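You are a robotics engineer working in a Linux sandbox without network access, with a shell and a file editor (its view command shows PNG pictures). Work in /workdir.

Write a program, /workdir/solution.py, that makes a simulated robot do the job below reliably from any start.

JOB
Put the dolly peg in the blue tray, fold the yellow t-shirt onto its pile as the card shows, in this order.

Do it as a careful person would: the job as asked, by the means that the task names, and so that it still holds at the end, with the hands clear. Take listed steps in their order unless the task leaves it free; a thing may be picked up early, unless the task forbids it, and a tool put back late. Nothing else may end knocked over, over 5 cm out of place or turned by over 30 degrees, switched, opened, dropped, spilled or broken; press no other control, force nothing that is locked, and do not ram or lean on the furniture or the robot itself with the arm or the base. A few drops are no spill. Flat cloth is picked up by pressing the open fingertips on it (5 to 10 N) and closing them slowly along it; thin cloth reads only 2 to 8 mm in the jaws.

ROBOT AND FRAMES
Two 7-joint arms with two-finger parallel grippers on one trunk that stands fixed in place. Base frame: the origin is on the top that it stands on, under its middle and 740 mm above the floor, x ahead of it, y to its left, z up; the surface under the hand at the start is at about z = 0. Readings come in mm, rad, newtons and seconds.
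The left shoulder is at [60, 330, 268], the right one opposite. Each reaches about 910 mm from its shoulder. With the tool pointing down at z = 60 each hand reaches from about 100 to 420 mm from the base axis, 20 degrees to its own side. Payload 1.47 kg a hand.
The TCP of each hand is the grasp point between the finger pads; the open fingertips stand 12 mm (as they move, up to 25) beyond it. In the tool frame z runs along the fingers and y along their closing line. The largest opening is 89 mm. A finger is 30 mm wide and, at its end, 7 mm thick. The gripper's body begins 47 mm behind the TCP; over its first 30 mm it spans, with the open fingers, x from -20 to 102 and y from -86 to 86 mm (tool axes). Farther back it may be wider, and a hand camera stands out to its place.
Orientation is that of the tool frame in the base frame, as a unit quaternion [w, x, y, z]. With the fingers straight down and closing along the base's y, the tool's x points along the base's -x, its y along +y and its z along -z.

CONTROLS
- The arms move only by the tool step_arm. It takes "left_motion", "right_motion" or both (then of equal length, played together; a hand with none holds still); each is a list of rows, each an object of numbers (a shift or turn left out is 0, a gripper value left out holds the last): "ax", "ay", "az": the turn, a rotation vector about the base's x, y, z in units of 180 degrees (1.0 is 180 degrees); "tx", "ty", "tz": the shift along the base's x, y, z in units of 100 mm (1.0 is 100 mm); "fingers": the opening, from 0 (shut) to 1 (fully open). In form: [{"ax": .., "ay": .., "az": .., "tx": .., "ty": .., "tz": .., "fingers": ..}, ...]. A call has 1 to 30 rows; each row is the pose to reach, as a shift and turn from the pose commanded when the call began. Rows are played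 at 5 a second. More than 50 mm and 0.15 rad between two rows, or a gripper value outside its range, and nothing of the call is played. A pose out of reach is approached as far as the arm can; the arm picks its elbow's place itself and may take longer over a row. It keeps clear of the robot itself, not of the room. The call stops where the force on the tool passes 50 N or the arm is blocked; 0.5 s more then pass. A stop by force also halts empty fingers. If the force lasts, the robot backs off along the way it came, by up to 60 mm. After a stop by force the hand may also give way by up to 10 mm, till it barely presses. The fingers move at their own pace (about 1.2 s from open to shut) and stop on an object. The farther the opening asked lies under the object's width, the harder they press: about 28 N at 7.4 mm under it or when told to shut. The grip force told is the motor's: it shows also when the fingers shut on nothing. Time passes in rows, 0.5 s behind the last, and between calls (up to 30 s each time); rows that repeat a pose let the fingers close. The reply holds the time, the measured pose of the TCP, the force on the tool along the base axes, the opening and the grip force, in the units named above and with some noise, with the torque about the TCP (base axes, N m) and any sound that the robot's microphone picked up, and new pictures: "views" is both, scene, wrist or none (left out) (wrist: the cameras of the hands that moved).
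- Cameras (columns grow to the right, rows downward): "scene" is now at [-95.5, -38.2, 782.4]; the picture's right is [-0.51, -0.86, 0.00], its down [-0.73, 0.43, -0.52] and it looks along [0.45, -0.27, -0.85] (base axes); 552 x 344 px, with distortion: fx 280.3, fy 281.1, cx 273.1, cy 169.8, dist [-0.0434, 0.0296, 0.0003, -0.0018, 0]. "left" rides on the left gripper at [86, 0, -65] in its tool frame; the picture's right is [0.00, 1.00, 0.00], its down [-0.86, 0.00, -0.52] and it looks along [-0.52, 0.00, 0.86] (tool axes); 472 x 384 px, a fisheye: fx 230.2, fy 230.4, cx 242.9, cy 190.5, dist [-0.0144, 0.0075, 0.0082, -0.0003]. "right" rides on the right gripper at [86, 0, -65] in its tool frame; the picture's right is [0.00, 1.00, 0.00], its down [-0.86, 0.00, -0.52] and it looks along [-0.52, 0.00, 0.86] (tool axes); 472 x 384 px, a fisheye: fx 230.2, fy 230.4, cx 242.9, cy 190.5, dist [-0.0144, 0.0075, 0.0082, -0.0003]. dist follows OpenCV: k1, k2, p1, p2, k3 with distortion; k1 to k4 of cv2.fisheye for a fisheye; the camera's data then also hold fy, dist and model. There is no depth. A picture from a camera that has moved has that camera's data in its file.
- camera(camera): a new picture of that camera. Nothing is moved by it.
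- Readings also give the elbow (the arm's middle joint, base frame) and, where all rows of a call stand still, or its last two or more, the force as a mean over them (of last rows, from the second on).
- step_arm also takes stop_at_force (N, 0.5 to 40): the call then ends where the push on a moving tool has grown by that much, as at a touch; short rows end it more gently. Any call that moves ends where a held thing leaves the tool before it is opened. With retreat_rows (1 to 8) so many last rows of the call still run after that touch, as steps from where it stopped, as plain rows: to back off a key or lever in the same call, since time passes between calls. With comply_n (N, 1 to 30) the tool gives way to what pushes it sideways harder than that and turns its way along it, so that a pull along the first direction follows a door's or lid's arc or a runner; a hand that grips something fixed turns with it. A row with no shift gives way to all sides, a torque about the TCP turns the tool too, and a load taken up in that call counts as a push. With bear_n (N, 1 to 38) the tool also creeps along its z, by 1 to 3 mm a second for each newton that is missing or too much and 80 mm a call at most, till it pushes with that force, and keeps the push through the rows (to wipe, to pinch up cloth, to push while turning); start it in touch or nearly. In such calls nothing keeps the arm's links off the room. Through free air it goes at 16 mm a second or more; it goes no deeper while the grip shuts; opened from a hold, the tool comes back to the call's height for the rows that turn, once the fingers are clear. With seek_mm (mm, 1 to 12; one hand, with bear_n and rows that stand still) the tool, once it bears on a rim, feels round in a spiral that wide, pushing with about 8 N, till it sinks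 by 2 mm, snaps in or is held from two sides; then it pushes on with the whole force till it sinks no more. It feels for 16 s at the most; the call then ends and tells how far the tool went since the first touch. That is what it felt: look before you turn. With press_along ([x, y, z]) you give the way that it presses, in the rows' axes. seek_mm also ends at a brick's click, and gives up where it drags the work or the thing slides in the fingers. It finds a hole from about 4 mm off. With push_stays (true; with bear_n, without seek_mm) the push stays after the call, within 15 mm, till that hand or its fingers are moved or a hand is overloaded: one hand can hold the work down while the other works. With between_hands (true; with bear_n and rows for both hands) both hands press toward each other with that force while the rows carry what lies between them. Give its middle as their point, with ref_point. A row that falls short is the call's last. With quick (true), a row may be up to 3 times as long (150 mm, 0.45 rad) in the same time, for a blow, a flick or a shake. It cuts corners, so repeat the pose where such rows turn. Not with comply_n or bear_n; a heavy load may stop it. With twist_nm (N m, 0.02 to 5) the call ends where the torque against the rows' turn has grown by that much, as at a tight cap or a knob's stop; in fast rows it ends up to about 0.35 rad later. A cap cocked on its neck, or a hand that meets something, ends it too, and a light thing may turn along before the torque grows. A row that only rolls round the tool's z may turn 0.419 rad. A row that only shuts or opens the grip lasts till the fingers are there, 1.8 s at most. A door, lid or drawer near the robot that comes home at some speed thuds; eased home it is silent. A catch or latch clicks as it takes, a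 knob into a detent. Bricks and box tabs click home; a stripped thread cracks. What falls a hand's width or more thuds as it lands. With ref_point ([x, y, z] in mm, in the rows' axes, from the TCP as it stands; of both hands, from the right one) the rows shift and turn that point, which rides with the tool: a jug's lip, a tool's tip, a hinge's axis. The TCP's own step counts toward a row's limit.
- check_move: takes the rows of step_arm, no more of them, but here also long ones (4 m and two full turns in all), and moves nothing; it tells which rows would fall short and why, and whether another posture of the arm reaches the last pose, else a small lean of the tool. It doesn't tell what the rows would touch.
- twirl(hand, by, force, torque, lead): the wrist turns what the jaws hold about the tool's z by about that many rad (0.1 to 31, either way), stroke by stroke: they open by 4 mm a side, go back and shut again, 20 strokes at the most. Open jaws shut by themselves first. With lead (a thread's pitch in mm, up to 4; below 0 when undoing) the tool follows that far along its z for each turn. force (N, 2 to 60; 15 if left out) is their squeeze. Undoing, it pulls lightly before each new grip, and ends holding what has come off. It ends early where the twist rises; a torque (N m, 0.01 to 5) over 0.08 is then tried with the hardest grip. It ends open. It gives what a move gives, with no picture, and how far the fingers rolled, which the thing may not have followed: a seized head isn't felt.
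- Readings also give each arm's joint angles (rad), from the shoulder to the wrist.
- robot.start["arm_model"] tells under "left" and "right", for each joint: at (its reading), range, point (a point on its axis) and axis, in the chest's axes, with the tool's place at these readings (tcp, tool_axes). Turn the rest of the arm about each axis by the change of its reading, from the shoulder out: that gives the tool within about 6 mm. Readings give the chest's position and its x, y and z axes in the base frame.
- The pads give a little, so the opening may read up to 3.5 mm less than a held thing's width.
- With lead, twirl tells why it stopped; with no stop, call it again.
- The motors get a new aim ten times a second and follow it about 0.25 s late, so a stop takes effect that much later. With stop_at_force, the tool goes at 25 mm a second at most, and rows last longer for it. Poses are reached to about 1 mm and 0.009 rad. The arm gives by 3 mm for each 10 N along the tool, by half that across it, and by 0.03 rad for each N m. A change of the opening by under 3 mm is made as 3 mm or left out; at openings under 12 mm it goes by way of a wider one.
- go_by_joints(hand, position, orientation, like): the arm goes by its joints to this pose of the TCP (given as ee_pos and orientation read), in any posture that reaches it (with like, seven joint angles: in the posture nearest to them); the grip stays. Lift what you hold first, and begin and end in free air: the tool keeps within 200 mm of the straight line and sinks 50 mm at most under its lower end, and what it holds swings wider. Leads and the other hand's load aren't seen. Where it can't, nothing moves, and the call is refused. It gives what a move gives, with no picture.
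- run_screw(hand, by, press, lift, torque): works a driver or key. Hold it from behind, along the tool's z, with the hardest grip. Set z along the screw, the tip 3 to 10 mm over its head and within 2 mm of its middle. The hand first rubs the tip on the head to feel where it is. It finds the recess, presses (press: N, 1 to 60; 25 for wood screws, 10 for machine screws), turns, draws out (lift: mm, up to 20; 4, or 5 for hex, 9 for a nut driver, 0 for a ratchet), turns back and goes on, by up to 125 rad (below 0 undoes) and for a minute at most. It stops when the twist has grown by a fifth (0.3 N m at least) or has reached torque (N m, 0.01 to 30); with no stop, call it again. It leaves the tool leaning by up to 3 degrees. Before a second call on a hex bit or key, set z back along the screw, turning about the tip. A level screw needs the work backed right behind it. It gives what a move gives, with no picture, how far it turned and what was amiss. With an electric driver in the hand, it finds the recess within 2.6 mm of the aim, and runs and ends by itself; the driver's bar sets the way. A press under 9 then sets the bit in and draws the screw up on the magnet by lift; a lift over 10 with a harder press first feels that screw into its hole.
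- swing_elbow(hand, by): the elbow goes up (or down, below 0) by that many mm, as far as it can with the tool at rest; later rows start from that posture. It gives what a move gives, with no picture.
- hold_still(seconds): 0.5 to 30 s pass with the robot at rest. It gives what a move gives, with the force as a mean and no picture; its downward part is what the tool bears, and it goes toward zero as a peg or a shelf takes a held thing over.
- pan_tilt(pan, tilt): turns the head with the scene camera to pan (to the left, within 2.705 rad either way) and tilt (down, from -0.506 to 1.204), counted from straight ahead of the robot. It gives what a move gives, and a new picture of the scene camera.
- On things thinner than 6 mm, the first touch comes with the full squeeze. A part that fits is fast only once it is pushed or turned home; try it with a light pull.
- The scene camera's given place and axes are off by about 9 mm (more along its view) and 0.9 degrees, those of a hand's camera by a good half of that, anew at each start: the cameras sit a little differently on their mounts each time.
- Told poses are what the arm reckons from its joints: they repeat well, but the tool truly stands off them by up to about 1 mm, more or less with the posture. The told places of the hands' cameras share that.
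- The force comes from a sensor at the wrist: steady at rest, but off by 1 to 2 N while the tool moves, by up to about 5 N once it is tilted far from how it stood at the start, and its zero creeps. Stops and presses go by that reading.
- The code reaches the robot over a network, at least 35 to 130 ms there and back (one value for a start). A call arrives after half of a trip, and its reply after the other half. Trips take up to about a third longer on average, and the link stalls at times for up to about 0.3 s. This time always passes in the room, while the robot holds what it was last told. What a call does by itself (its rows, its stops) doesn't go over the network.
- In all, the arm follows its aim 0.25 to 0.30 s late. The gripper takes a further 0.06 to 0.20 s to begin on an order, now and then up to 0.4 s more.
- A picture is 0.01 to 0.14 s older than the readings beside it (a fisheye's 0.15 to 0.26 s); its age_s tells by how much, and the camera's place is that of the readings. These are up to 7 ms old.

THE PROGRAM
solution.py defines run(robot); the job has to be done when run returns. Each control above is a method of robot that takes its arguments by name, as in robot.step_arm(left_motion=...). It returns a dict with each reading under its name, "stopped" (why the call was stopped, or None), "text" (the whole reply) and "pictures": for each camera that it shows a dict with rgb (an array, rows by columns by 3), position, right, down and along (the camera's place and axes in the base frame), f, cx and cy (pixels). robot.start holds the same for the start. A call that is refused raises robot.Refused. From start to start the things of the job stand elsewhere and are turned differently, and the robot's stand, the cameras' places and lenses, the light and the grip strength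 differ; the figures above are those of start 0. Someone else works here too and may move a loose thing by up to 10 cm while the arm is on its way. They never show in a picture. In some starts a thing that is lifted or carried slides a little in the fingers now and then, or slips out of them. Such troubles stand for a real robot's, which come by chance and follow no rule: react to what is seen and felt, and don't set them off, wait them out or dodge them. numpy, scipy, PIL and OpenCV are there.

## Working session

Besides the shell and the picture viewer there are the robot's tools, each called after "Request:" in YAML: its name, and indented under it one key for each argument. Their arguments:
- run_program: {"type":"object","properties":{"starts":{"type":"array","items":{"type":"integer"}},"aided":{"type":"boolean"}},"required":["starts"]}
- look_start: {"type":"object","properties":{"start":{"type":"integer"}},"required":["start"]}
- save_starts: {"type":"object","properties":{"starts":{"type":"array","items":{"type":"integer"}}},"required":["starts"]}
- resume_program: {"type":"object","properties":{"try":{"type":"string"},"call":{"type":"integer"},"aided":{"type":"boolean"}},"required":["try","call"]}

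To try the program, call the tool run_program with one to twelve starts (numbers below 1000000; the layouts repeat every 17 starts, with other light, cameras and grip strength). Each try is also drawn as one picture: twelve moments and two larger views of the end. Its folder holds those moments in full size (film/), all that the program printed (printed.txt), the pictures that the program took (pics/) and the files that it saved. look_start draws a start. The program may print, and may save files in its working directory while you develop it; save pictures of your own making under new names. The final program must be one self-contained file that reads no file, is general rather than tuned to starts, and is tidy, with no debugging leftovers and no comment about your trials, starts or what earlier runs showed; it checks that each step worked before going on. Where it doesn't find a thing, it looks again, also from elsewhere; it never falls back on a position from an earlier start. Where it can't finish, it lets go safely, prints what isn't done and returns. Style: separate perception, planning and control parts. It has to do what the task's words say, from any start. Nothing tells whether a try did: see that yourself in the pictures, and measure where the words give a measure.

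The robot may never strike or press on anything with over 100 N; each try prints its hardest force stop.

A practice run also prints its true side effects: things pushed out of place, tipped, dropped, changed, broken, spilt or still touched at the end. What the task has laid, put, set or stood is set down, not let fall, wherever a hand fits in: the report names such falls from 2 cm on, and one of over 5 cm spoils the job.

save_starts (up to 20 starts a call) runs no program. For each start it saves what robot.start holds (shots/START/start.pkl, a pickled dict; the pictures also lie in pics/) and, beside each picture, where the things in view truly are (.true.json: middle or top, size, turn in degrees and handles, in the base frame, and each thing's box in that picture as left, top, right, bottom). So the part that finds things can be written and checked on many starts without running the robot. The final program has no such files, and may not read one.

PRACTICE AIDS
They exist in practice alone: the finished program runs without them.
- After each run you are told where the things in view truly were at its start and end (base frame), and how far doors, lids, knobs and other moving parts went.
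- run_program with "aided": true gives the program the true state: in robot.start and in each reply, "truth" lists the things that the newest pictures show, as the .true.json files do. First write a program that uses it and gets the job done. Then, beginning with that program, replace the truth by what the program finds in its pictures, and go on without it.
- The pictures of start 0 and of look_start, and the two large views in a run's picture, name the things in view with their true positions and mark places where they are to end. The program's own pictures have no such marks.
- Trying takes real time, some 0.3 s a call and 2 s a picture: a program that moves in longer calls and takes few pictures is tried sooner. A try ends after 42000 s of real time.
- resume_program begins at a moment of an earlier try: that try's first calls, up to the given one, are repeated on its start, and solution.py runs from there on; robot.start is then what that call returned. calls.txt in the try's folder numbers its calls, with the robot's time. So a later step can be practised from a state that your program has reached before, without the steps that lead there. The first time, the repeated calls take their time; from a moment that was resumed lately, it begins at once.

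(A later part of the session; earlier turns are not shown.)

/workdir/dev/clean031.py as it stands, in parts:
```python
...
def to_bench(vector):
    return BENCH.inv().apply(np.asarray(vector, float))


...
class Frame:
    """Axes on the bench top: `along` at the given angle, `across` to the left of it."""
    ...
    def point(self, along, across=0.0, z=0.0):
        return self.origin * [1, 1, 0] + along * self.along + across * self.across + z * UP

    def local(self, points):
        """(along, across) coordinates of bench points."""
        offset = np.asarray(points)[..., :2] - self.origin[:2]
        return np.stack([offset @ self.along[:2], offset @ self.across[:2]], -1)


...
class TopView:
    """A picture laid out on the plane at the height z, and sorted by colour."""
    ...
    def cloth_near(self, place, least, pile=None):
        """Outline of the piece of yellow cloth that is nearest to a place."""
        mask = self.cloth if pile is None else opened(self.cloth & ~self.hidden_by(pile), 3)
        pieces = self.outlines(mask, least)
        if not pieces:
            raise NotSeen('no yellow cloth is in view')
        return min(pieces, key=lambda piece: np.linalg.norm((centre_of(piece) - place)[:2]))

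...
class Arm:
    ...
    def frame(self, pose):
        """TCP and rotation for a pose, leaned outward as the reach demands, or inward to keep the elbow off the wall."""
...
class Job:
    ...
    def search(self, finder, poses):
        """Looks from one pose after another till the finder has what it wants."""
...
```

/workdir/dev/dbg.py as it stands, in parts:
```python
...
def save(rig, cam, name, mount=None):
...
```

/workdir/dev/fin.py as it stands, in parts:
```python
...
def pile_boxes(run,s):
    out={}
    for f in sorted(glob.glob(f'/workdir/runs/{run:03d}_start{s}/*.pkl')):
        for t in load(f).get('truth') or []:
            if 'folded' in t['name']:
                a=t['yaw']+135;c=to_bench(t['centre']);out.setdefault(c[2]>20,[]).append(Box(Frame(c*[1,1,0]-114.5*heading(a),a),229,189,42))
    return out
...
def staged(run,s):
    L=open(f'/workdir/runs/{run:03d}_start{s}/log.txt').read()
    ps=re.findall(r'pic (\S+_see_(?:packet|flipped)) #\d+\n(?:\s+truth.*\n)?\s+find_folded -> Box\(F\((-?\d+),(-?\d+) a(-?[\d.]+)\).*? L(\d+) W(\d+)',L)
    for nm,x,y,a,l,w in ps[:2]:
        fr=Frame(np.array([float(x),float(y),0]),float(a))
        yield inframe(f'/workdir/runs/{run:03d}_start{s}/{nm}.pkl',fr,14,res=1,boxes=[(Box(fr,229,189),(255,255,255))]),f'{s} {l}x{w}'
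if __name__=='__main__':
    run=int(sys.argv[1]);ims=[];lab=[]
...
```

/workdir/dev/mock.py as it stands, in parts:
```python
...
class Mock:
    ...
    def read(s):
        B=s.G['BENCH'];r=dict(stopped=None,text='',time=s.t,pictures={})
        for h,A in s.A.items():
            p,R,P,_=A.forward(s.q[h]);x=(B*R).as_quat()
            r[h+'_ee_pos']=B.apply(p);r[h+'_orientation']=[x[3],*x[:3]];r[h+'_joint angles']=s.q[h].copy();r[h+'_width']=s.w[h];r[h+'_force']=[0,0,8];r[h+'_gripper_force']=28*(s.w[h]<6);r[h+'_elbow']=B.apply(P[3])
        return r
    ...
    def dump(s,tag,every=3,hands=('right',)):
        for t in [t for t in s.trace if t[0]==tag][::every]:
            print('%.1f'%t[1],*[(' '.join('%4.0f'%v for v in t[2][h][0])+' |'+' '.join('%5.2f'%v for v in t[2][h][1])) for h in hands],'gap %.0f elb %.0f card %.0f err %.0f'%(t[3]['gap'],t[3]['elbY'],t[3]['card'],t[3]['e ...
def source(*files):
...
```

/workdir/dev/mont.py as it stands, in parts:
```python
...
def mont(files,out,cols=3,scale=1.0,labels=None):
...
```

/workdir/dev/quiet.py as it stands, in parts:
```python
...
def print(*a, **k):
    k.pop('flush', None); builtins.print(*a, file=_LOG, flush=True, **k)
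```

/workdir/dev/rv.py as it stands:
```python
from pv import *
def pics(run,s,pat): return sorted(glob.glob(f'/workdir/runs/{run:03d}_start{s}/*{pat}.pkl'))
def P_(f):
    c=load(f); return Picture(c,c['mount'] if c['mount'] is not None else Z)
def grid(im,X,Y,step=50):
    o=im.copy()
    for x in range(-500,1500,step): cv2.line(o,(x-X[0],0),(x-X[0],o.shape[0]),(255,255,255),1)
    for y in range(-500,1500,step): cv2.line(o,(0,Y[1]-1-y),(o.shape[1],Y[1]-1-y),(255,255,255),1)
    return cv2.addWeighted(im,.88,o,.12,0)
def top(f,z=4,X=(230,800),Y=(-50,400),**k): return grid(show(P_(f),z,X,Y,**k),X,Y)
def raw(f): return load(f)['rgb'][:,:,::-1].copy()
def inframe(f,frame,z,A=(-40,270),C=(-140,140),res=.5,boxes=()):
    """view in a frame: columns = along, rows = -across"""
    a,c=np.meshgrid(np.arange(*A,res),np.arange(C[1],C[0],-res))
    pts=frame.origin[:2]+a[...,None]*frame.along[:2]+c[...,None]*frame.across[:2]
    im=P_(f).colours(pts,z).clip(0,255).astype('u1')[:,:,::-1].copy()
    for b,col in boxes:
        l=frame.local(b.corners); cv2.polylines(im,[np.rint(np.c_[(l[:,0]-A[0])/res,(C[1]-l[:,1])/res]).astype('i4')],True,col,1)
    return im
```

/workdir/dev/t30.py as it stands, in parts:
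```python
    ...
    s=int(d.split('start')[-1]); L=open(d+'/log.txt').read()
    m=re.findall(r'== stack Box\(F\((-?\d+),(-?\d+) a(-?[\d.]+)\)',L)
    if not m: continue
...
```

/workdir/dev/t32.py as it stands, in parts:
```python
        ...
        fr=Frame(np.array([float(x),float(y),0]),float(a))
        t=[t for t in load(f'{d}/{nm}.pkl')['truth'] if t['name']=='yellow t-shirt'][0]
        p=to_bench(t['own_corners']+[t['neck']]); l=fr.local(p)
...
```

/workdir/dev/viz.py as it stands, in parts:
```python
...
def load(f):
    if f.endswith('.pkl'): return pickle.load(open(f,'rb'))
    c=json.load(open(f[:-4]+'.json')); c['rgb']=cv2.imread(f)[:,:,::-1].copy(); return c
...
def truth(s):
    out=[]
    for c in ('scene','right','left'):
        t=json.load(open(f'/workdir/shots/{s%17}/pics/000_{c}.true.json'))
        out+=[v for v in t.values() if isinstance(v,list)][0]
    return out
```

View /workdir/dev/m1.png

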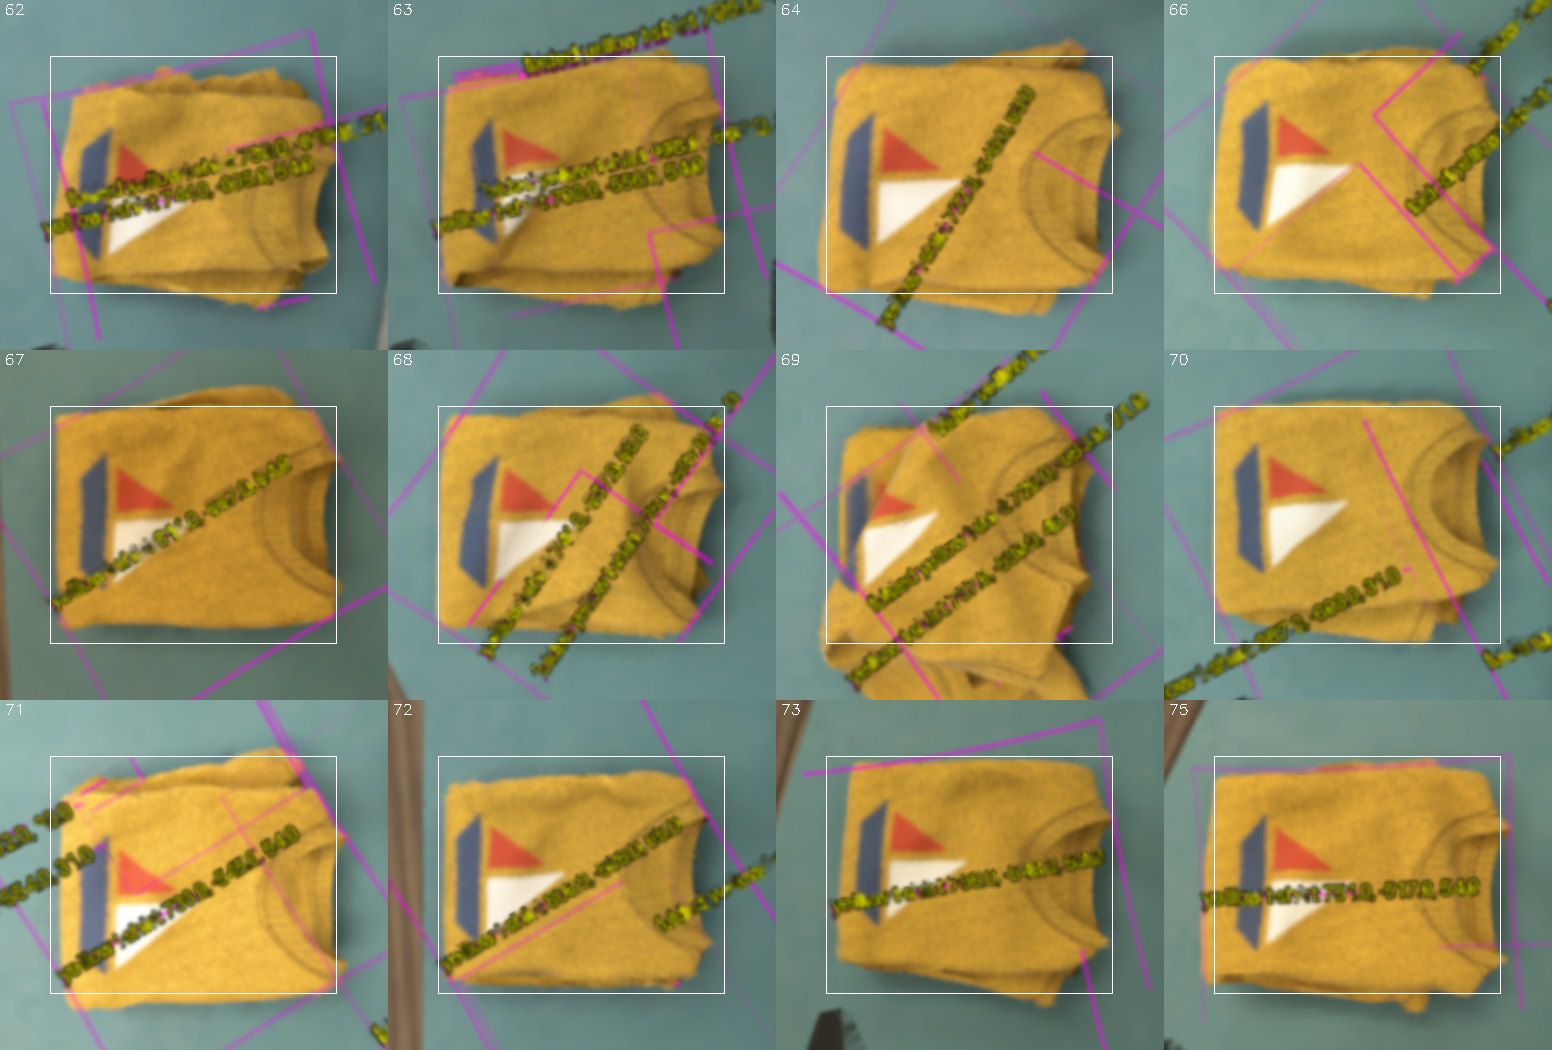

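```bash
cd /workdir/dev; export PYTHONPATH=.:$PYTHONPATH; cat > t43.py <<'EOF'
from fin import *
for run in (29,30):
  for d in sorted(glob.glob(f'/workdir/runs/{run:03d}_start*')):
    s=int(d.split('start')[-1])
    if s==55: continue
    fs=pics(run,s,'_see_strip')[-1:]+pics(run,s,'_see_packet')[-1:]+pics(run,s,'_see_flipped')[-1:]+pics(run,s,'_stack_right')[-5:]
    b=pile_boxes(run,s)[True][-1]; o=[]
    for f in fs:
        t=[t for t in load(f)['truth'] if t['name']=='yellow t-shirt']
        if not t: o.append('  -'); continue
        c=to_bench(t[0]['own_corners']+[t[0]['neck']]); o.append('%3.0f'%np.linalg.norm(c[0]-c[1]))
    print(run,s,'strip,C,F,pinch,trail,climb,lay,rel:',*o,'| end',b.frame.local(c[[0,1,4]]).round().astype(int).tolist())
EOF
python t43.py
```

```text
29 38 strip,C,F,pinch,trail,climb,lay,rel:  30  55 112 126 114 131 127 125 | end [[210, 80], [210, -45], [221, -1]]
29 39 strip,C,F,pinch,trail,climb,lay,rel:  17  36 100 113 107 117 119 117 | end [[201, 67], [201, -50], [224, -1]]
29 42 strip,C,F,pinch,trail,climb,lay,rel:  48  66 117 123 130 133 138 141 | end [[205, 58], [200, -83], [225, 10]]
29 43 strip,C,F,pinch,trail,climb,lay,rel:  40  52 110 121 120 129 128 129 | end [[191, 67], [188, -62], [221, -10]]
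29 45 strip,C,F,pinch,trail,climb,lay,rel:  26  49 102 111 114 122 121 120 | end [[197, 70], [195, -51], [222, -11]]
29 46 strip,C,F,pinch,trail,climb,lay,rel:  29  61 115 126 139 137 138 138 | end [[206, 72], [203, -65], [218, -15]]
29 47 strip,C,F,pinch,trail,climb,lay,rel:  45  62 112 115 110 114 119 121 | end [[202, 46], [197, -75], [211, -24]]
29 48 strip,C,F,pinch,trail,climb,lay,rel:  28  49 146 147 145 149 151 165 | end [[191, 115], [192, -47], [224, -6]]
29 49 strip,C,F,pinch,trail,climb,lay,rel:  14  16  67  80  89  91  89  92 | end [[200, 64], [202, -28], [221, -11]]
29 53 strip,C,F,pinch,trail,climb,lay,rel:  32  48  93 100  97 107  97  98 | end [[208, 39], [196, -58], [215, 1]]
29 57 strip,C,F,pinch,trail,climb,lay,rel:  32  54 101 110 111 125 121 126 | end [[200, 74], [201, -52], [225, 11]]
29 61 strip,C,F,pinch,trail,climb,lay,rel:  44  60 111 112 101 109 111 112 | end [[198, 68], [195, -44], [219, 18]]
30 50 strip,C,F,pinch,trail,climb,lay,rel:  34  59  96 101 107 102 102 106 | end [[201, 36], [195, -69], [217, -19]]
30 51 strip,C,F,pinch,trail,climb,lay,rel:  43  61 123 132 128 137 135 145 | end [[207, 87], [201, -58], [218, 6]]
30 52 strip,C,F,pinch,trail,climb,lay,rel:  43  52 108 120 120 126 121 122 | end [[201, 59], [197, -63], [223, -2]]
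30 54 strip,C,F,pinch,trail,climb,lay,rel:  14  46 107 103 111 110 108 108 | end [[204, 50], [199, -58], [214, -6]]
30 56 strip,C,F,pinch,trail,climb,lay,rel:  12  26  77  81  83  92  90  92 | end [[204, 47], [181, -43], [222, 7]]
30 58 strip,C,F,pinch,trail,climb,lay,rel:  35  60 117 129 142 140 144 149 | end [[204, 77], [205, -72], [221, -1]]
30 59 strip,C,F,pinch,trail,climb,lay,rel:  23  52 109 118 137 134 142 143 | end [[210, 67], [199, -76], [217, -10]]
30 60 strip,C,F,pinch,trail,climb,lay,rel:  17  42 104 112 112 122 121 123 | end [[206, 66], [200, -56], [218, 1]]
30 65 strip,C,F,pinch,trail,climb,lay,rel:  30  53 110 118 117 119 118 119 | end [[203, 59], [208, -60], [225, 4]]
30 74 strip,C,F,pinch,trail,climb,lay,rel:  30  44  95 102 106 107 110 107 | end [[207, 47], [200, -60], [219, 2]]
30 78 strip,C,F,pinch,trail,climb,lay,rel:  22  39  85  89  98 106 102 106 | end [[213, 46], [192, -58], [213, -1]]
```

```bash
cd /workdir/dev; export PYTHONPATH=.:$PYTHONPATH; cat > t44.py <<'EOF'
from fin import *
def edges(f,fr,st,z,pile):
    v=TopView(P_(f),z); o=v.cloth_near(fr.point(st[-1]/2),20000,pile); a,c=fr.local(o).T
    return [(c[np.abs(a-x)<6].min(),c[np.abs(a-x)<6].max()) for x in st]
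if __name__=='__main__':
 for run in map(int,sys.argv[1:]):
  T=[]
  for d in sorted(glob.glob(f'/workdir/runs/{run:03d}_start*')):
    s=int(d.split('start')[-1]); L=open(d+'/log.txt').read()
    ps=re.findall(r'pic (\S+_see_(?:strip|packet|flipped)) #\d+\n(?:\s+truth.*\n)?\s+find_folded -> Box\(F\((-?\d+),(-?\d+) a(-?[\d.]+)\)',L)
    if len(ps)<3: continue
    pile=pile_boxes(run,s)[True][-1]; row=[]; 
    for (nm,x,y,a),st,z in zip(ps,((15,110,220,330,380),(20,115,170),(20,115,170)),(6,14,14)):
        fr=Frame(np.array([float(x),float(y),0]),float(a)); e=edges(f'{d}/{nm}.pkl',fr,st,z,pile); row+=[b-a for a,b in e]
        t=[t for t in load(f'{d}/{nm}.pkl')['truth'] if t['name']=='yellow t-shirt'][0]; c=fr.local(to_bench(t['own_corners']+[t['neck']]))
        row+=[c[4,1],(c[0,1]+c[1,1])/2,c[:2,0].mean()-c[4,0] if z>6 else 0]
    T.append(row); print(run,s,' '.join('%4.0f'%v+(' |' if i in (7,13) else '') for i,v in enumerate(row)))
  print('mean ',' '.join('%4.0f'%v+(' |' if i in (7,13) else '') for i,v in enumerate(np.mean(T,0))))
EOF
echo "strip w15 w110 w220 w330 w380 neck hemmid - | C w20 w115 w170 neck hemmid over | F same"; python t44.py 28 29 30
```

```text
strip w15 w110 w220 w330 w380 neck hemmid - | C w20 w115 w170 neck hemmid over | F same
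28 21  172  170  176  173  174    2    9    0 |  187  181  174    1   19    3 |  184  187  185   -7   -9  -32
28 22  168  172  175  174  169    1   -4    0 |  188  182  177    4    6    6 |  180  190  200  -14   -3  -18
28 25  168  165  166  163  162    4    2    0 |  177  177  176  -10   12   14 |  166  171  170  -13  -10  -25
28 31  171  171  174  169  165    2   -6    0 |  182  185  179   16    5    9 |  173  191  194  -23    6  -17
28 33  161  170  172  167  166   -2    0    0 |  180  176  180   15    3   24 |  174  177  186  -16    1   -1
28 34  174  170  171  168  170   -2  -15    0 |  180  179  177   -3   -6   32 |  170  176  188  -12   15    4
28 35  164  166  170  170  169   -2   -3    0 |  177  177  171    0   -1   17 |  168  180  183   -7    2   -4
28 36  168  172  175  170  168    1    9    0 |  186  179  178  -10   17    5 |  176  185  192   -9  -15  -45
28 37  162  170  174  171  173   -6    3    0 |  182  185  187    6    4   21 |  175  177  176   -8   -3   -4
28 40  169  165  169  164  162    5    1    0 |  181  191  186   13    9  -19 |  175  185  195   -8   -1  -41
28 41  164  165  167  167  162    1   -7    0 |  178  175  169   13   -2   22 |  171  180  189  -29   16    2
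28 44  169  169  170  172  170   -4  -12    0 |  178  177  178  -15    4   12 |  173  183  194   12    2  -13
mean   167  169  172  169  168    0   -2    0 |  181  180  178    2    6   12 |  174  182  188  -11   -0  -16
29 38  170  168  171  168  165    2   -6    0 |  180  184  178   17    5   16 |  174  185  186  -21    9   -9
29 39  165  171  173  171  165    1   -4    0 |  182  182  179   12    3    1 |  172  186  186   -9    8  -22
29 42  173  169  173  166  164    0   -1    0 |  188  184  180   10   10    4 |  181  180  189   -4   -9  -19
29 43  169  169  172  168  165    1    0    0 |  182  183  187   19   13   -3 |  179  193  196  -24    2  -27
29 45  166  169  167  162  161    4   -2    0 |  177  185  192   14    1   -1 |  174  194  203  -15    6  -27
29 46  167  169  171  166  163    5   -0    0 |  184  185  183   17    8   12 |  175  188  182  -26    5  -19
29 47  175  173  175  169  165    1   10    0 |  187  185  192   20   17   15 |  178  191  193  -23   -4  -13
29 48  167  167  169  164  161    2   -8    0 |  178  180  174   13    7   -5 |  170  188  202  -36   18  -24
29 49  153  152  155  153  151   11  -12    0 |  167  172  163   17   -6    6 |  158  176  174  -29   14  -19
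29 53  171  172  176  169  166    2   -4    0 |  185  180  173   11   12   11 |  178  180  184   -5   -5  -13
29 57  162  170  174  170  169   -3    5    0 |  181  186  186   14   15    5 |  176  187  192  -20   -1  -25
29 61  172  171  174  167  162    2   -2    0 |  186  180  178   15   19    3 |  176  184  192   -9  -12  -21
mean   167  168  171  166  163    2   -2    0 |  181  182  180   15    9    5 |  174  186  190  -18    3  -20
30 50  170  170  168  163  156    4    3    0 |  179  179  176   19   17    5 |  171  180  186  -22  -14  -20
30 51  167  167  170  167  165   -8   -5    0 |  179  180  181    9   14    9 |  175  188  197  -20   -2   -5
30 52  161  169  170  166  165   -1   -2    0 |  183  180  181   17   16    4 |  174  179  179  -20   -8  -25
30 54  157  160  160  158  151    3    6    0 |  170  170  170   18   22    8 |  164  175  177  -22   -2  -17
30 56  155  158  160  158  157   -2   -4    0 |  178  176  169   -2    8   -8 |  166  175  182   -2   -1  -28
30 58  158  168  169  166  166   -0    5    0 |  183  183  184   18   12   14 |  175  192  197  -21   -3  -15
30 59  161  167  168  161  157    4    6    0 |  177  173  173   18   22    8 |  176  188  193  -27   -4  -14
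30 60  158  165  170  167  167   -0    8    0 |  183  180  180   11   21    8 |  175  186  190  -20   -2  -13
30 65  166  168  169  162  160    4    6    0 |  183  177  179   20   19    5 |  175  184  187  -20   -9  -14
30 74  166  161  163  162  157    1    1    0 |  171  174  175   14    9    7 |  163  172  181  -10   -9  -21
30 78  163  165  170  166  163    0    4    0 |  178  172  166   11   14   14 |  175  171  174  -15   -7   -5
mean   162  165  167  163  160    0    2    0 |  179  177  176   14   16    7 |  172  181  186  -18   -5  -16
```

```bash
cd /workdir/dev; export PYTHONPATH=.:$PYTHONPATH; cat > t45.py <<'EOF'
from fin import *
T=[]
for run in (26,27,28,29,30):
  for d in sorted(glob.glob(f'/workdir/runs/{run:03d}_start*')):
    s=int(d.split('start')[-1]); L=open(d+'/log.txt').read()
    ps=re.findall(r'pic (\S+_see_(?:strip|packet|flipped)) #\d+\n(?:\s+truth.*\n)?\s+find_folded -> Box\(F\((-?\d+),(-?\d+) a(-?[\d.]+)\).*? L(\d+) W(\d+)',L)
    if len(ps)<3: continue
    row=[run,s]
    for nm,x,y,a,l,w in ps[:3]:
        fr=Frame(np.array([float(x),float(y),0]),float(a))
        t=[t for t in load(f'{d}/{nm}.pkl')['truth'] if t['name']=='yellow t-shirt'][0]; p=to_bench(t['own_corners']+[t['neck']]); c=fr.local(p)
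        row+=[abs(c[0,1]-c[1,1]),c[:2,0].mean()-c[4,0],c[4,1],(c[0,1]+c[1,1])/2,float(l),float(w),float(a)]
    T.append(row)
T=np.array(T); np.save('t45.npy',T)
for r in T[np.argsort(T[:,10])]: print('%2d %2d | strip d %3.0f | C d %3.0f over %3.0f neck %3.0f hem %3.0f L%3.0f | F d %3.0f over %3.0f neck %3.0f hem %3.0f L%3.0f W%3.0f turn %3.0f'%(r[0],r[1],r[2],*r[9:14],*r[16:22],r[22]-r[15]-180))
X=np.c_[np.ones(len(T)),T[:,9],T[:,10],T[:,22]-T[:,15]-180]; b=np.linalg.lstsq(X,T[:,16],rcond=None)[0]; print(b,np.std(T[:,16]-X@b),np.std(T[:,16]))
EOF
python t45.py; diff old029/c_plan.py ../runs/028_start21/solution.py | grep -E "^<" | head -20; grep -n -A12 "def plan_hem_lay" ../runs/028_start21/solution.py; grep -n "HEM_DRIFT =" ../runs/02[6-8]_start{2,17,21}/solution.py 2>/dev/null
```

```text
28 40 | strip d  41 | C d  81 over -19 neck  13 hem   9 L230 | F d 122 over -41 neck  -8 hem  -1 L238 W189 turn  81
26  5 | strip d  43 | C d  59 over -11 neck  -2 hem   9 L227 | F d 122 over -39 neck  -7 hem   1 L234 W197 turn  82
30 56 | strip d   9 | C d  25 over  -8 neck  -2 hem   8 L225 | F d  74 over -28 neck  -2 hem  -1 L229 W178 turn  90
26 13 | strip d  47 | C d  75 over  -7 neck   2 hem  12 L225 | F d 136 over -40 neck -14 hem   6 L235 W204 turn  76
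29 48 | strip d  27 | C d  49 over  -5 neck  13 hem   7 L223 | F d 143 over -24 neck -36 hem  18 L238 W191 turn  93
27 19 | strip d  41 | C d  51 over  -4 neck  -2 hem   6 L223 | F d 107 over -40 neck -25 hem   0 L233 W181 turn  87
29 43 | strip d  40 | C d  52 over  -3 neck  19 hem  13 L222 | F d 109 over -27 neck -24 hem   2 L228 W191 turn  85
26 16 | strip d  49 | C d  80 over  -2 neck  -3 hem   5 L221 | F d 123 over -29 neck   4 hem   1 L225 W202 turn  85
29 45 | strip d  25 | C d  49 over  -1 neck  14 hem   1 L220 | F d 101 over -27 neck -15 hem   6 L224 W192 turn  84
26  8 | strip d  39 | C d  65 over  -0 neck  -2 hem  -0 L222 | F d 138 over -28 neck   0 hem   9 L224 W205 turn  87
29 39 | strip d  16 | C d  35 over   1 neck  12 hem   3 L219 | F d  99 over -22 neck  -9 hem   8 L230 W183 turn  86
26 10 | strip d  39 | C d  54 over   1 neck   9 hem  22 L218 | F d 117 over -24 neck  -9 hem -18 L224 W189 turn  76
27 23 | strip d  37 | C d  57 over   2 neck   4 hem  11 L218 | F d 104 over -24 neck  -6 hem  -4 L222 W187 turn  85
26  7 | strip d  48 | C d  76 over   2 neck   2 hem   3 L222 | F d 135 over -34 neck   7 hem  -1 L225 W204 turn  88
29 61 | strip d  43 | C d  60 over   3 neck  15 hem  19 L220 | F d 110 over -21 neck  -9 hem -12 L233 W187 turn  82
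26  6 | strip d  51 | C d  64 over   3 neck  -5 hem  11 L221 | F d 123 over -23 neck -13 hem -15 L229 W195 turn  89
28 21 | strip d  29 | C d  46 over   3 neck   1 hem  19 L222 | F d 104 over -32 neck  -7 hem  -9 L226 W186 turn  84
26  0 | strip d  38 | C d  51 over   4 neck   1 hem   3 L226 | F d 113 over -23 neck  -8 hem  10 L226 W190 turn  74
29 42 | strip d  48 | C d  66 over   4 neck  10 hem  10 L217 | F d 116 over -19 neck  -4 hem  -9 L221 W185 turn  87
30 52 | strip d  43 | C d  52 over   4 neck  17 hem  16 L218 | F d 108 over -25 neck -20 hem  -8 L230 W179 turn  94
28 36 | strip d  40 | C d  63 over   5 neck -10 hem  17 L222 | F d  79 over -45 neck  -9 hem -15 L231 W187 turn  82
30 65 | strip d  29 | C d  53 over   5 neck  20 hem  19 L217 | F d 110 over -14 neck -20 hem  -9 L225 W184 turn  87
29 57 | strip d  31 | C d  54 over   5 neck  14 hem  15 L218 | F d 100 over -25 neck -20 hem  -1 L230 W187 turn  85
30 50 | strip d  33 | C d  59 over   5 neck  19 hem  17 L218 | F d  94 over -20 neck -22 hem -14 L230 W181 turn  88
29 49 | strip d   2 | C d  15 over   6 neck  17 hem  -6 L220 | F d  67 over -19 neck -29 hem  14 L229 W172 turn  89
28 22 | strip d  31 | C d  54 over   6 neck   4 hem   6 L219 | F d 104 over -18 neck -14 hem  -3 L224 W193 turn  86
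30 74 | strip d  28 | C d  44 over   7 neck  14 hem   9 L219 | F d  94 over -21 neck -10 hem  -9 L225 W175 turn  90
27 26 | strip d  10 | C d  24 over   7 neck   5 hem  -3 L223 | F d 106 over -15 neck -19 hem  18 L228 W190 turn  79
27 29 | strip d  58 | C d  64 over   7 neck  17 hem  10 L219 | F d  98 over -22 neck -23 hem   5 L224 W197 turn  83
30 54 | strip d  12 | C d  45 over   8 neck  18 hem  22 L217 | F d 107 over -17 neck -22 hem  -2 L234 W174 turn  86
30 59 | strip d  21 | C d  52 over   8 neck  18 hem  22 L219 | F d 108 over -14 neck -27 hem  -4 L224 W187 turn  88
30 60 | strip d  14 | C d  39 over   8 neck  11 hem  21 L221 | F d 103 over -13 neck -20 hem  -2 L228 W186 turn  77
27 24 | strip d  16 | C d  29 over   9 neck  -5 hem -14 L220 | F d  89 over  -8 neck   6 hem  18 L221 W188 turn  86
28 31 | strip d  37 | C d  56 over   9 neck  16 hem   5 L218 | F d 125 over -17 neck -23 hem   6 L233 W189 turn  90
27 28 | strip d  44 | C d  62 over   9 neck  10 hem   3 L218 | F d 136 over -20 neck -29 hem   9 L228 W200 turn  88
30 51 | strip d  41 | C d  59 over   9 neck   9 hem  14 L216 | F d 121 over  -5 neck -20 hem  -2 L232 W189 turn  80
29 53 | strip d  31 | C d  48 over  11 neck  11 hem  12 L220 | F d  90 over -13 neck  -5 hem  -5 L226 W183 turn  89
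27 30 | strip d  35 | C d  49 over  11 neck  -5 hem  -4 L217 | F d  89 over  -6 neck   8 hem   7 L220 W192 turn  74
29 46 | strip d  28 | C d  61 over  12 neck  17 hem   8 L222 | F d 113 over -19 neck -26 hem   5 L223 W183 turn  88
28 44 | strip d  46 | C d  61 over  12 neck -15 hem   4 L221 | F d 112 over -13 neck  12 hem   2 L227 W187 turn  74
27 17 | strip d  43 | C d  50 over  12 neck   8 hem   6 L219 | F d  94 over -11 neck -14 hem   1 L218 W188 turn  77
27 18 | strip d  40 | C d  47 over  12 neck   2 hem -11 L223 | F d 111 over -10 neck  -3 hem  12 L222 W192 turn  83
26  9 | strip d  35 | C d  48 over  13 neck  -4 hem   9 L219 | F d 116 over -14 neck   3 hem  -1 L228 W189 turn  78
27 32 | strip d  22 | C d  42 over  13 neck  16 hem   1 L223 | F d  96 over  -4 neck -19 hem   5 L220 W185 turn  90
30 58 | strip d  35 | C d  60 over  14 neck  18 hem  12 L218 | F d 117 over -15 neck -21 hem  -3 L230 W190 turn  86
30 78 | strip d  18 | C d  38 over  14 neck  11 hem  14 L217 | F d  84 over  -5 neck -15 hem  -7 L229 W177 turn  72
28 25 | strip d  37 | C d  52 over  14 neck -10 hem  12 L224 | F d  70 over -25 neck -13 hem -10 L224 W171 turn  86
26  2 | strip d  46 | C d  58 over  15 neck  -6 hem  18 L222 | F d 105 over -12 neck   0 hem -12 L226 W188 turn  82
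27 27 | strip d  30 | C d  39 over  15 neck -20 hem  -8 L220 | F d  88 over -17 neck  28 hem   5 L228 W200 turn  64
29 47 | strip d  42 | C d  61 over  15 neck  20 hem  17 L218 | F d 111 over -13 neck -23 hem  -4 L225 W189 turn  76
29 38 | strip d  30 | C d  55 over  16 neck  17 hem   5 L225 | F d 110 over  -9 neck -21 hem   9 L223 W185 turn  86
26  4 | strip d  40 | C d  59 over  17 neck  -5 hem   0 L221 | F d  93 over -12 neck   7 hem   5 L219 W197 turn  81
28 35 | strip d  18 | C d  31 over  17 neck   0 hem  -1 L223 | F d  98 over  -4 neck  -7 hem   2 L228 W178 turn  88
27 20 | strip d  32 | C d  55 over  17 neck   3 hem  -5 L223 | F d 109 over  -7 neck  -7 hem   9 L225 W192 turn  87
28 37 | strip d  27 | C d  39 over  21 neck   6 hem   4 L220 | F d  77 over  -4 neck  -8 hem  -3 L217 W178 turn  88
28 41 | strip d  14 | C d  38 over  22 neck  13 hem  -2 L222 | F d  93 over   2 neck -29 hem  16 L218 W182 turn  84
26 14 | strip d  44 | C d  58 over  22 neck   0 hem   2 L224 | F d 110 over  -2 neck  -3 hem   9 L219 W191 turn  87
28 33 | strip d  31 | C d  43 over  24 neck  15 hem   3 L220 | F d  94 over  -1 neck -16 hem   1 L228 W181 turn  87
28 34 | strip d  40 | C d  56 over  32 neck  -3 hem  -6 L226 | F d 112 over   4 neck -12 hem  15 L227 W181 turn  79
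[53.5   0.74 -0.31  0.19] 12.327924518775399 16.304240023415637
< SLEEVE_SLACK = 15      # and at the sleeve, which is drawn on as the fingers slide off it
< SLEEVE_TUCK = 22       # the sleeve is laid this far toward the hem, which tucks the shoulder in
590:def plan_hem_lay(strip, shoulders, collar, length):
591-    """Lays the raised hem toward the collar end, now at the station `collar`, to leave a packet of this length."""
592-    frame, half = strip.frame, strip.width / 2 - 16
593-    end = collar - (2 * length - strip.length + 65)
594-
595-    def pose(hand, short, height):
596-        part = max(1 - short / 175, 0)
597-        tilt = -22 * part if hand == 'right' else 0
598-        return corner_pose(frame, half, shoulders, hand, end - short, height, tilt).moved(HEM_DRIFT * part * frame.across)
599-
600-    leg = {hand: [pose(hand, *place) for place in ((200, 84), (140, 74), (80, 58), (34, 47), (0, 43))] for hand in HANDS}
601-    return Stroke({}, [leg], {hand: sweep_off(path[-1], frame.along, 18, 36) for hand, path in leg.items()})
602-
../runs/028_start21/solution.py:454:HEM_DRIFT = 7          # the carried hem drifts to the right by this much
```

```bash
cd /workdir/dev; export PYTHONPATH=.:$PYTHONPATH; cat > t46.py <<'EOF'
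from t44 import *
ims=[];lab=[]
for run in (29,30):
  for d in sorted(glob.glob(f'/workdir/runs/{run:03d}_start*')):
    s=int(d.split('start')[-1]); L=open(d+'/log.txt').read()
    ps=re.findall(r'pic (\S+_see_flipped) #\d+\n(?:\s+truth.*\n)?\s+find_folded -> Box\(F\((-?\d+),(-?\d+) a(-?[\d.]+)\).*flank (\d+)',L)
    if not ps: continue
    nm,x,y,a,fl=ps[0]; fr=Frame(np.array([float(x),float(y),0]),float(a)); pile=pile_boxes(run,s)[True][-1]
    e=edges(f'{d}/{nm}.pkl',fr,(20,115,170),14,pile)
    G=L[L.index('== stack'):]; G=G[:G.index('HELD')]
    w=[float(v) for v in re.findall(r'^  (?:step|bear).*\| r .*? w([\d.]+)',G,re.M)]
    t=[t for t in load(f'{d}/{nm}.pkl')['truth'] if t['name']=='yellow t-shirt'][0]; c=fr.local(to_bench(t['own_corners']+[t['neck']]))
    low=[v for v in w if v<11]
    print(run,s,re.search(r'variant \d (\{.*\})',L).group(1),'gap %.0f'%w[0],low,'e %.0f'%(e[1][1]-e[1][0]-e[0][1]+e[0][0]),'neck %.0f hem %.0f %.0f'%(c[4,1],c[0,1],c[1,1]))
    ims.append(inframe(f'{d}/{nm}.pkl',fr,14,A=(-15,250),C=(-115,115),res=1)); lab.append(f'{s} {low[1]}')
mont(ims,'m1.png',6,1,lab)
EOF
python t46.py
```

```text
29 38 {'STILL': 1, 'STACK_GATHER': 25, 'STACK_SHORT': 23, 'HEM_DRIFT': 6} gap 31 [7.3, 6.5] e 11 neck -21 hem 64 -47
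29 39 {'STILL': 1, 'HEM_DRIFT': 6} gap 38 [8.8, 7.2] e 14 neck -9 hem 58 -41
29 42 {'STILL': 0.7, 'STACK_GATHER': 27, 'STACK_SHORT': 25, 'HEM_DRIFT': 3} gap 33 [8.0, 6.8] e -1 neck -4 hem 49 -66
29 43 {'HEM_DRIFT': 1} gap 38 [7.1, 6.0] e 14 neck -24 hem 57 -52
29 45 {'STILL': 1, 'HEM_DRIFT': 6} gap 37 [7.3, 5.9] e 20 neck -15 hem 57 -44
29 46 {'STILL': 0.7, 'STACK_GATHER': 27, 'STACK_SHORT': 25, 'HEM_DRIFT': 3} gap 33 [7.3, 6.3] e 13 neck -26 hem 61 -51
29 47 {'HEM_DRIFT': 1} gap 37 [7.6, 6.0] e 13 neck -23 hem 52 -60
29 48 {'HEM_DRIFT': 1} gap 37 [7.3, 5.2, 5.2, 8.4, 8.0] e 17 neck -36 hem 89 -54
29 49 {'STILL': 1, 'STACK_GATHER': 25, 'STACK_SHORT': 23, 'HEM_DRIFT': 6} gap 31 [7.2, 6.1] e 17 neck -29 hem 47 -20
29 53 {'STILL': 1, 'HEM_DRIFT': 6} gap 37 [6.7, 6.3] e 1 neck -5 hem 40 -50
29 57 {'STILL': 0.7, 'STACK_GATHER': 27, 'STACK_SHORT': 25, 'HEM_DRIFT': 3} gap 34 [7.2, 4.8, 4.8, 10.9, 9.6] e 11 neck -20 hem 49 -51
29 61 {'STILL': 1, 'STACK_GATHER': 25, 'STACK_SHORT': 23, 'HEM_DRIFT': 6} gap 31 [7.3, 5.2, 5.2, 9.1, 8.3] e 8 neck -9 hem 43 -68
30 50 {} gap 38 [7.6, 6.4] e 9 neck -22 hem 33 -61
30 51 {} gap 38 [8.4, 7.5] e 13 neck -20 hem 59 -62
30 52 {} gap 37 [8.5, 7.2] e 5 neck -20 hem 46 -62
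30 54 {} gap 38 [8.1, 7.0] e 11 neck -22 hem 52 -55
30 56 {} gap 37 [8.4, 7.2] e 9 neck -2 hem 36 -37
30 58 {} gap 37 [7.6, 6.8] e 17 neck -21 hem 56 -61
30 59 {} gap 37 [7.0, 6.7] e 12 neck -27 hem 50 -58
30 60 {} gap 37 [7.8, 6.8] e 11 neck -20 hem 49 -53
30 65 {} gap 38 [8.1, 6.7] e 10 neck -20 hem 46 -63
30 74 {} gap 37 [8.4, 7.6] e 10 neck -10 hem 38 -56
30 78 {} gap 38 [8.0, 7.2] e -4 neck -15 hem 35 -49
```

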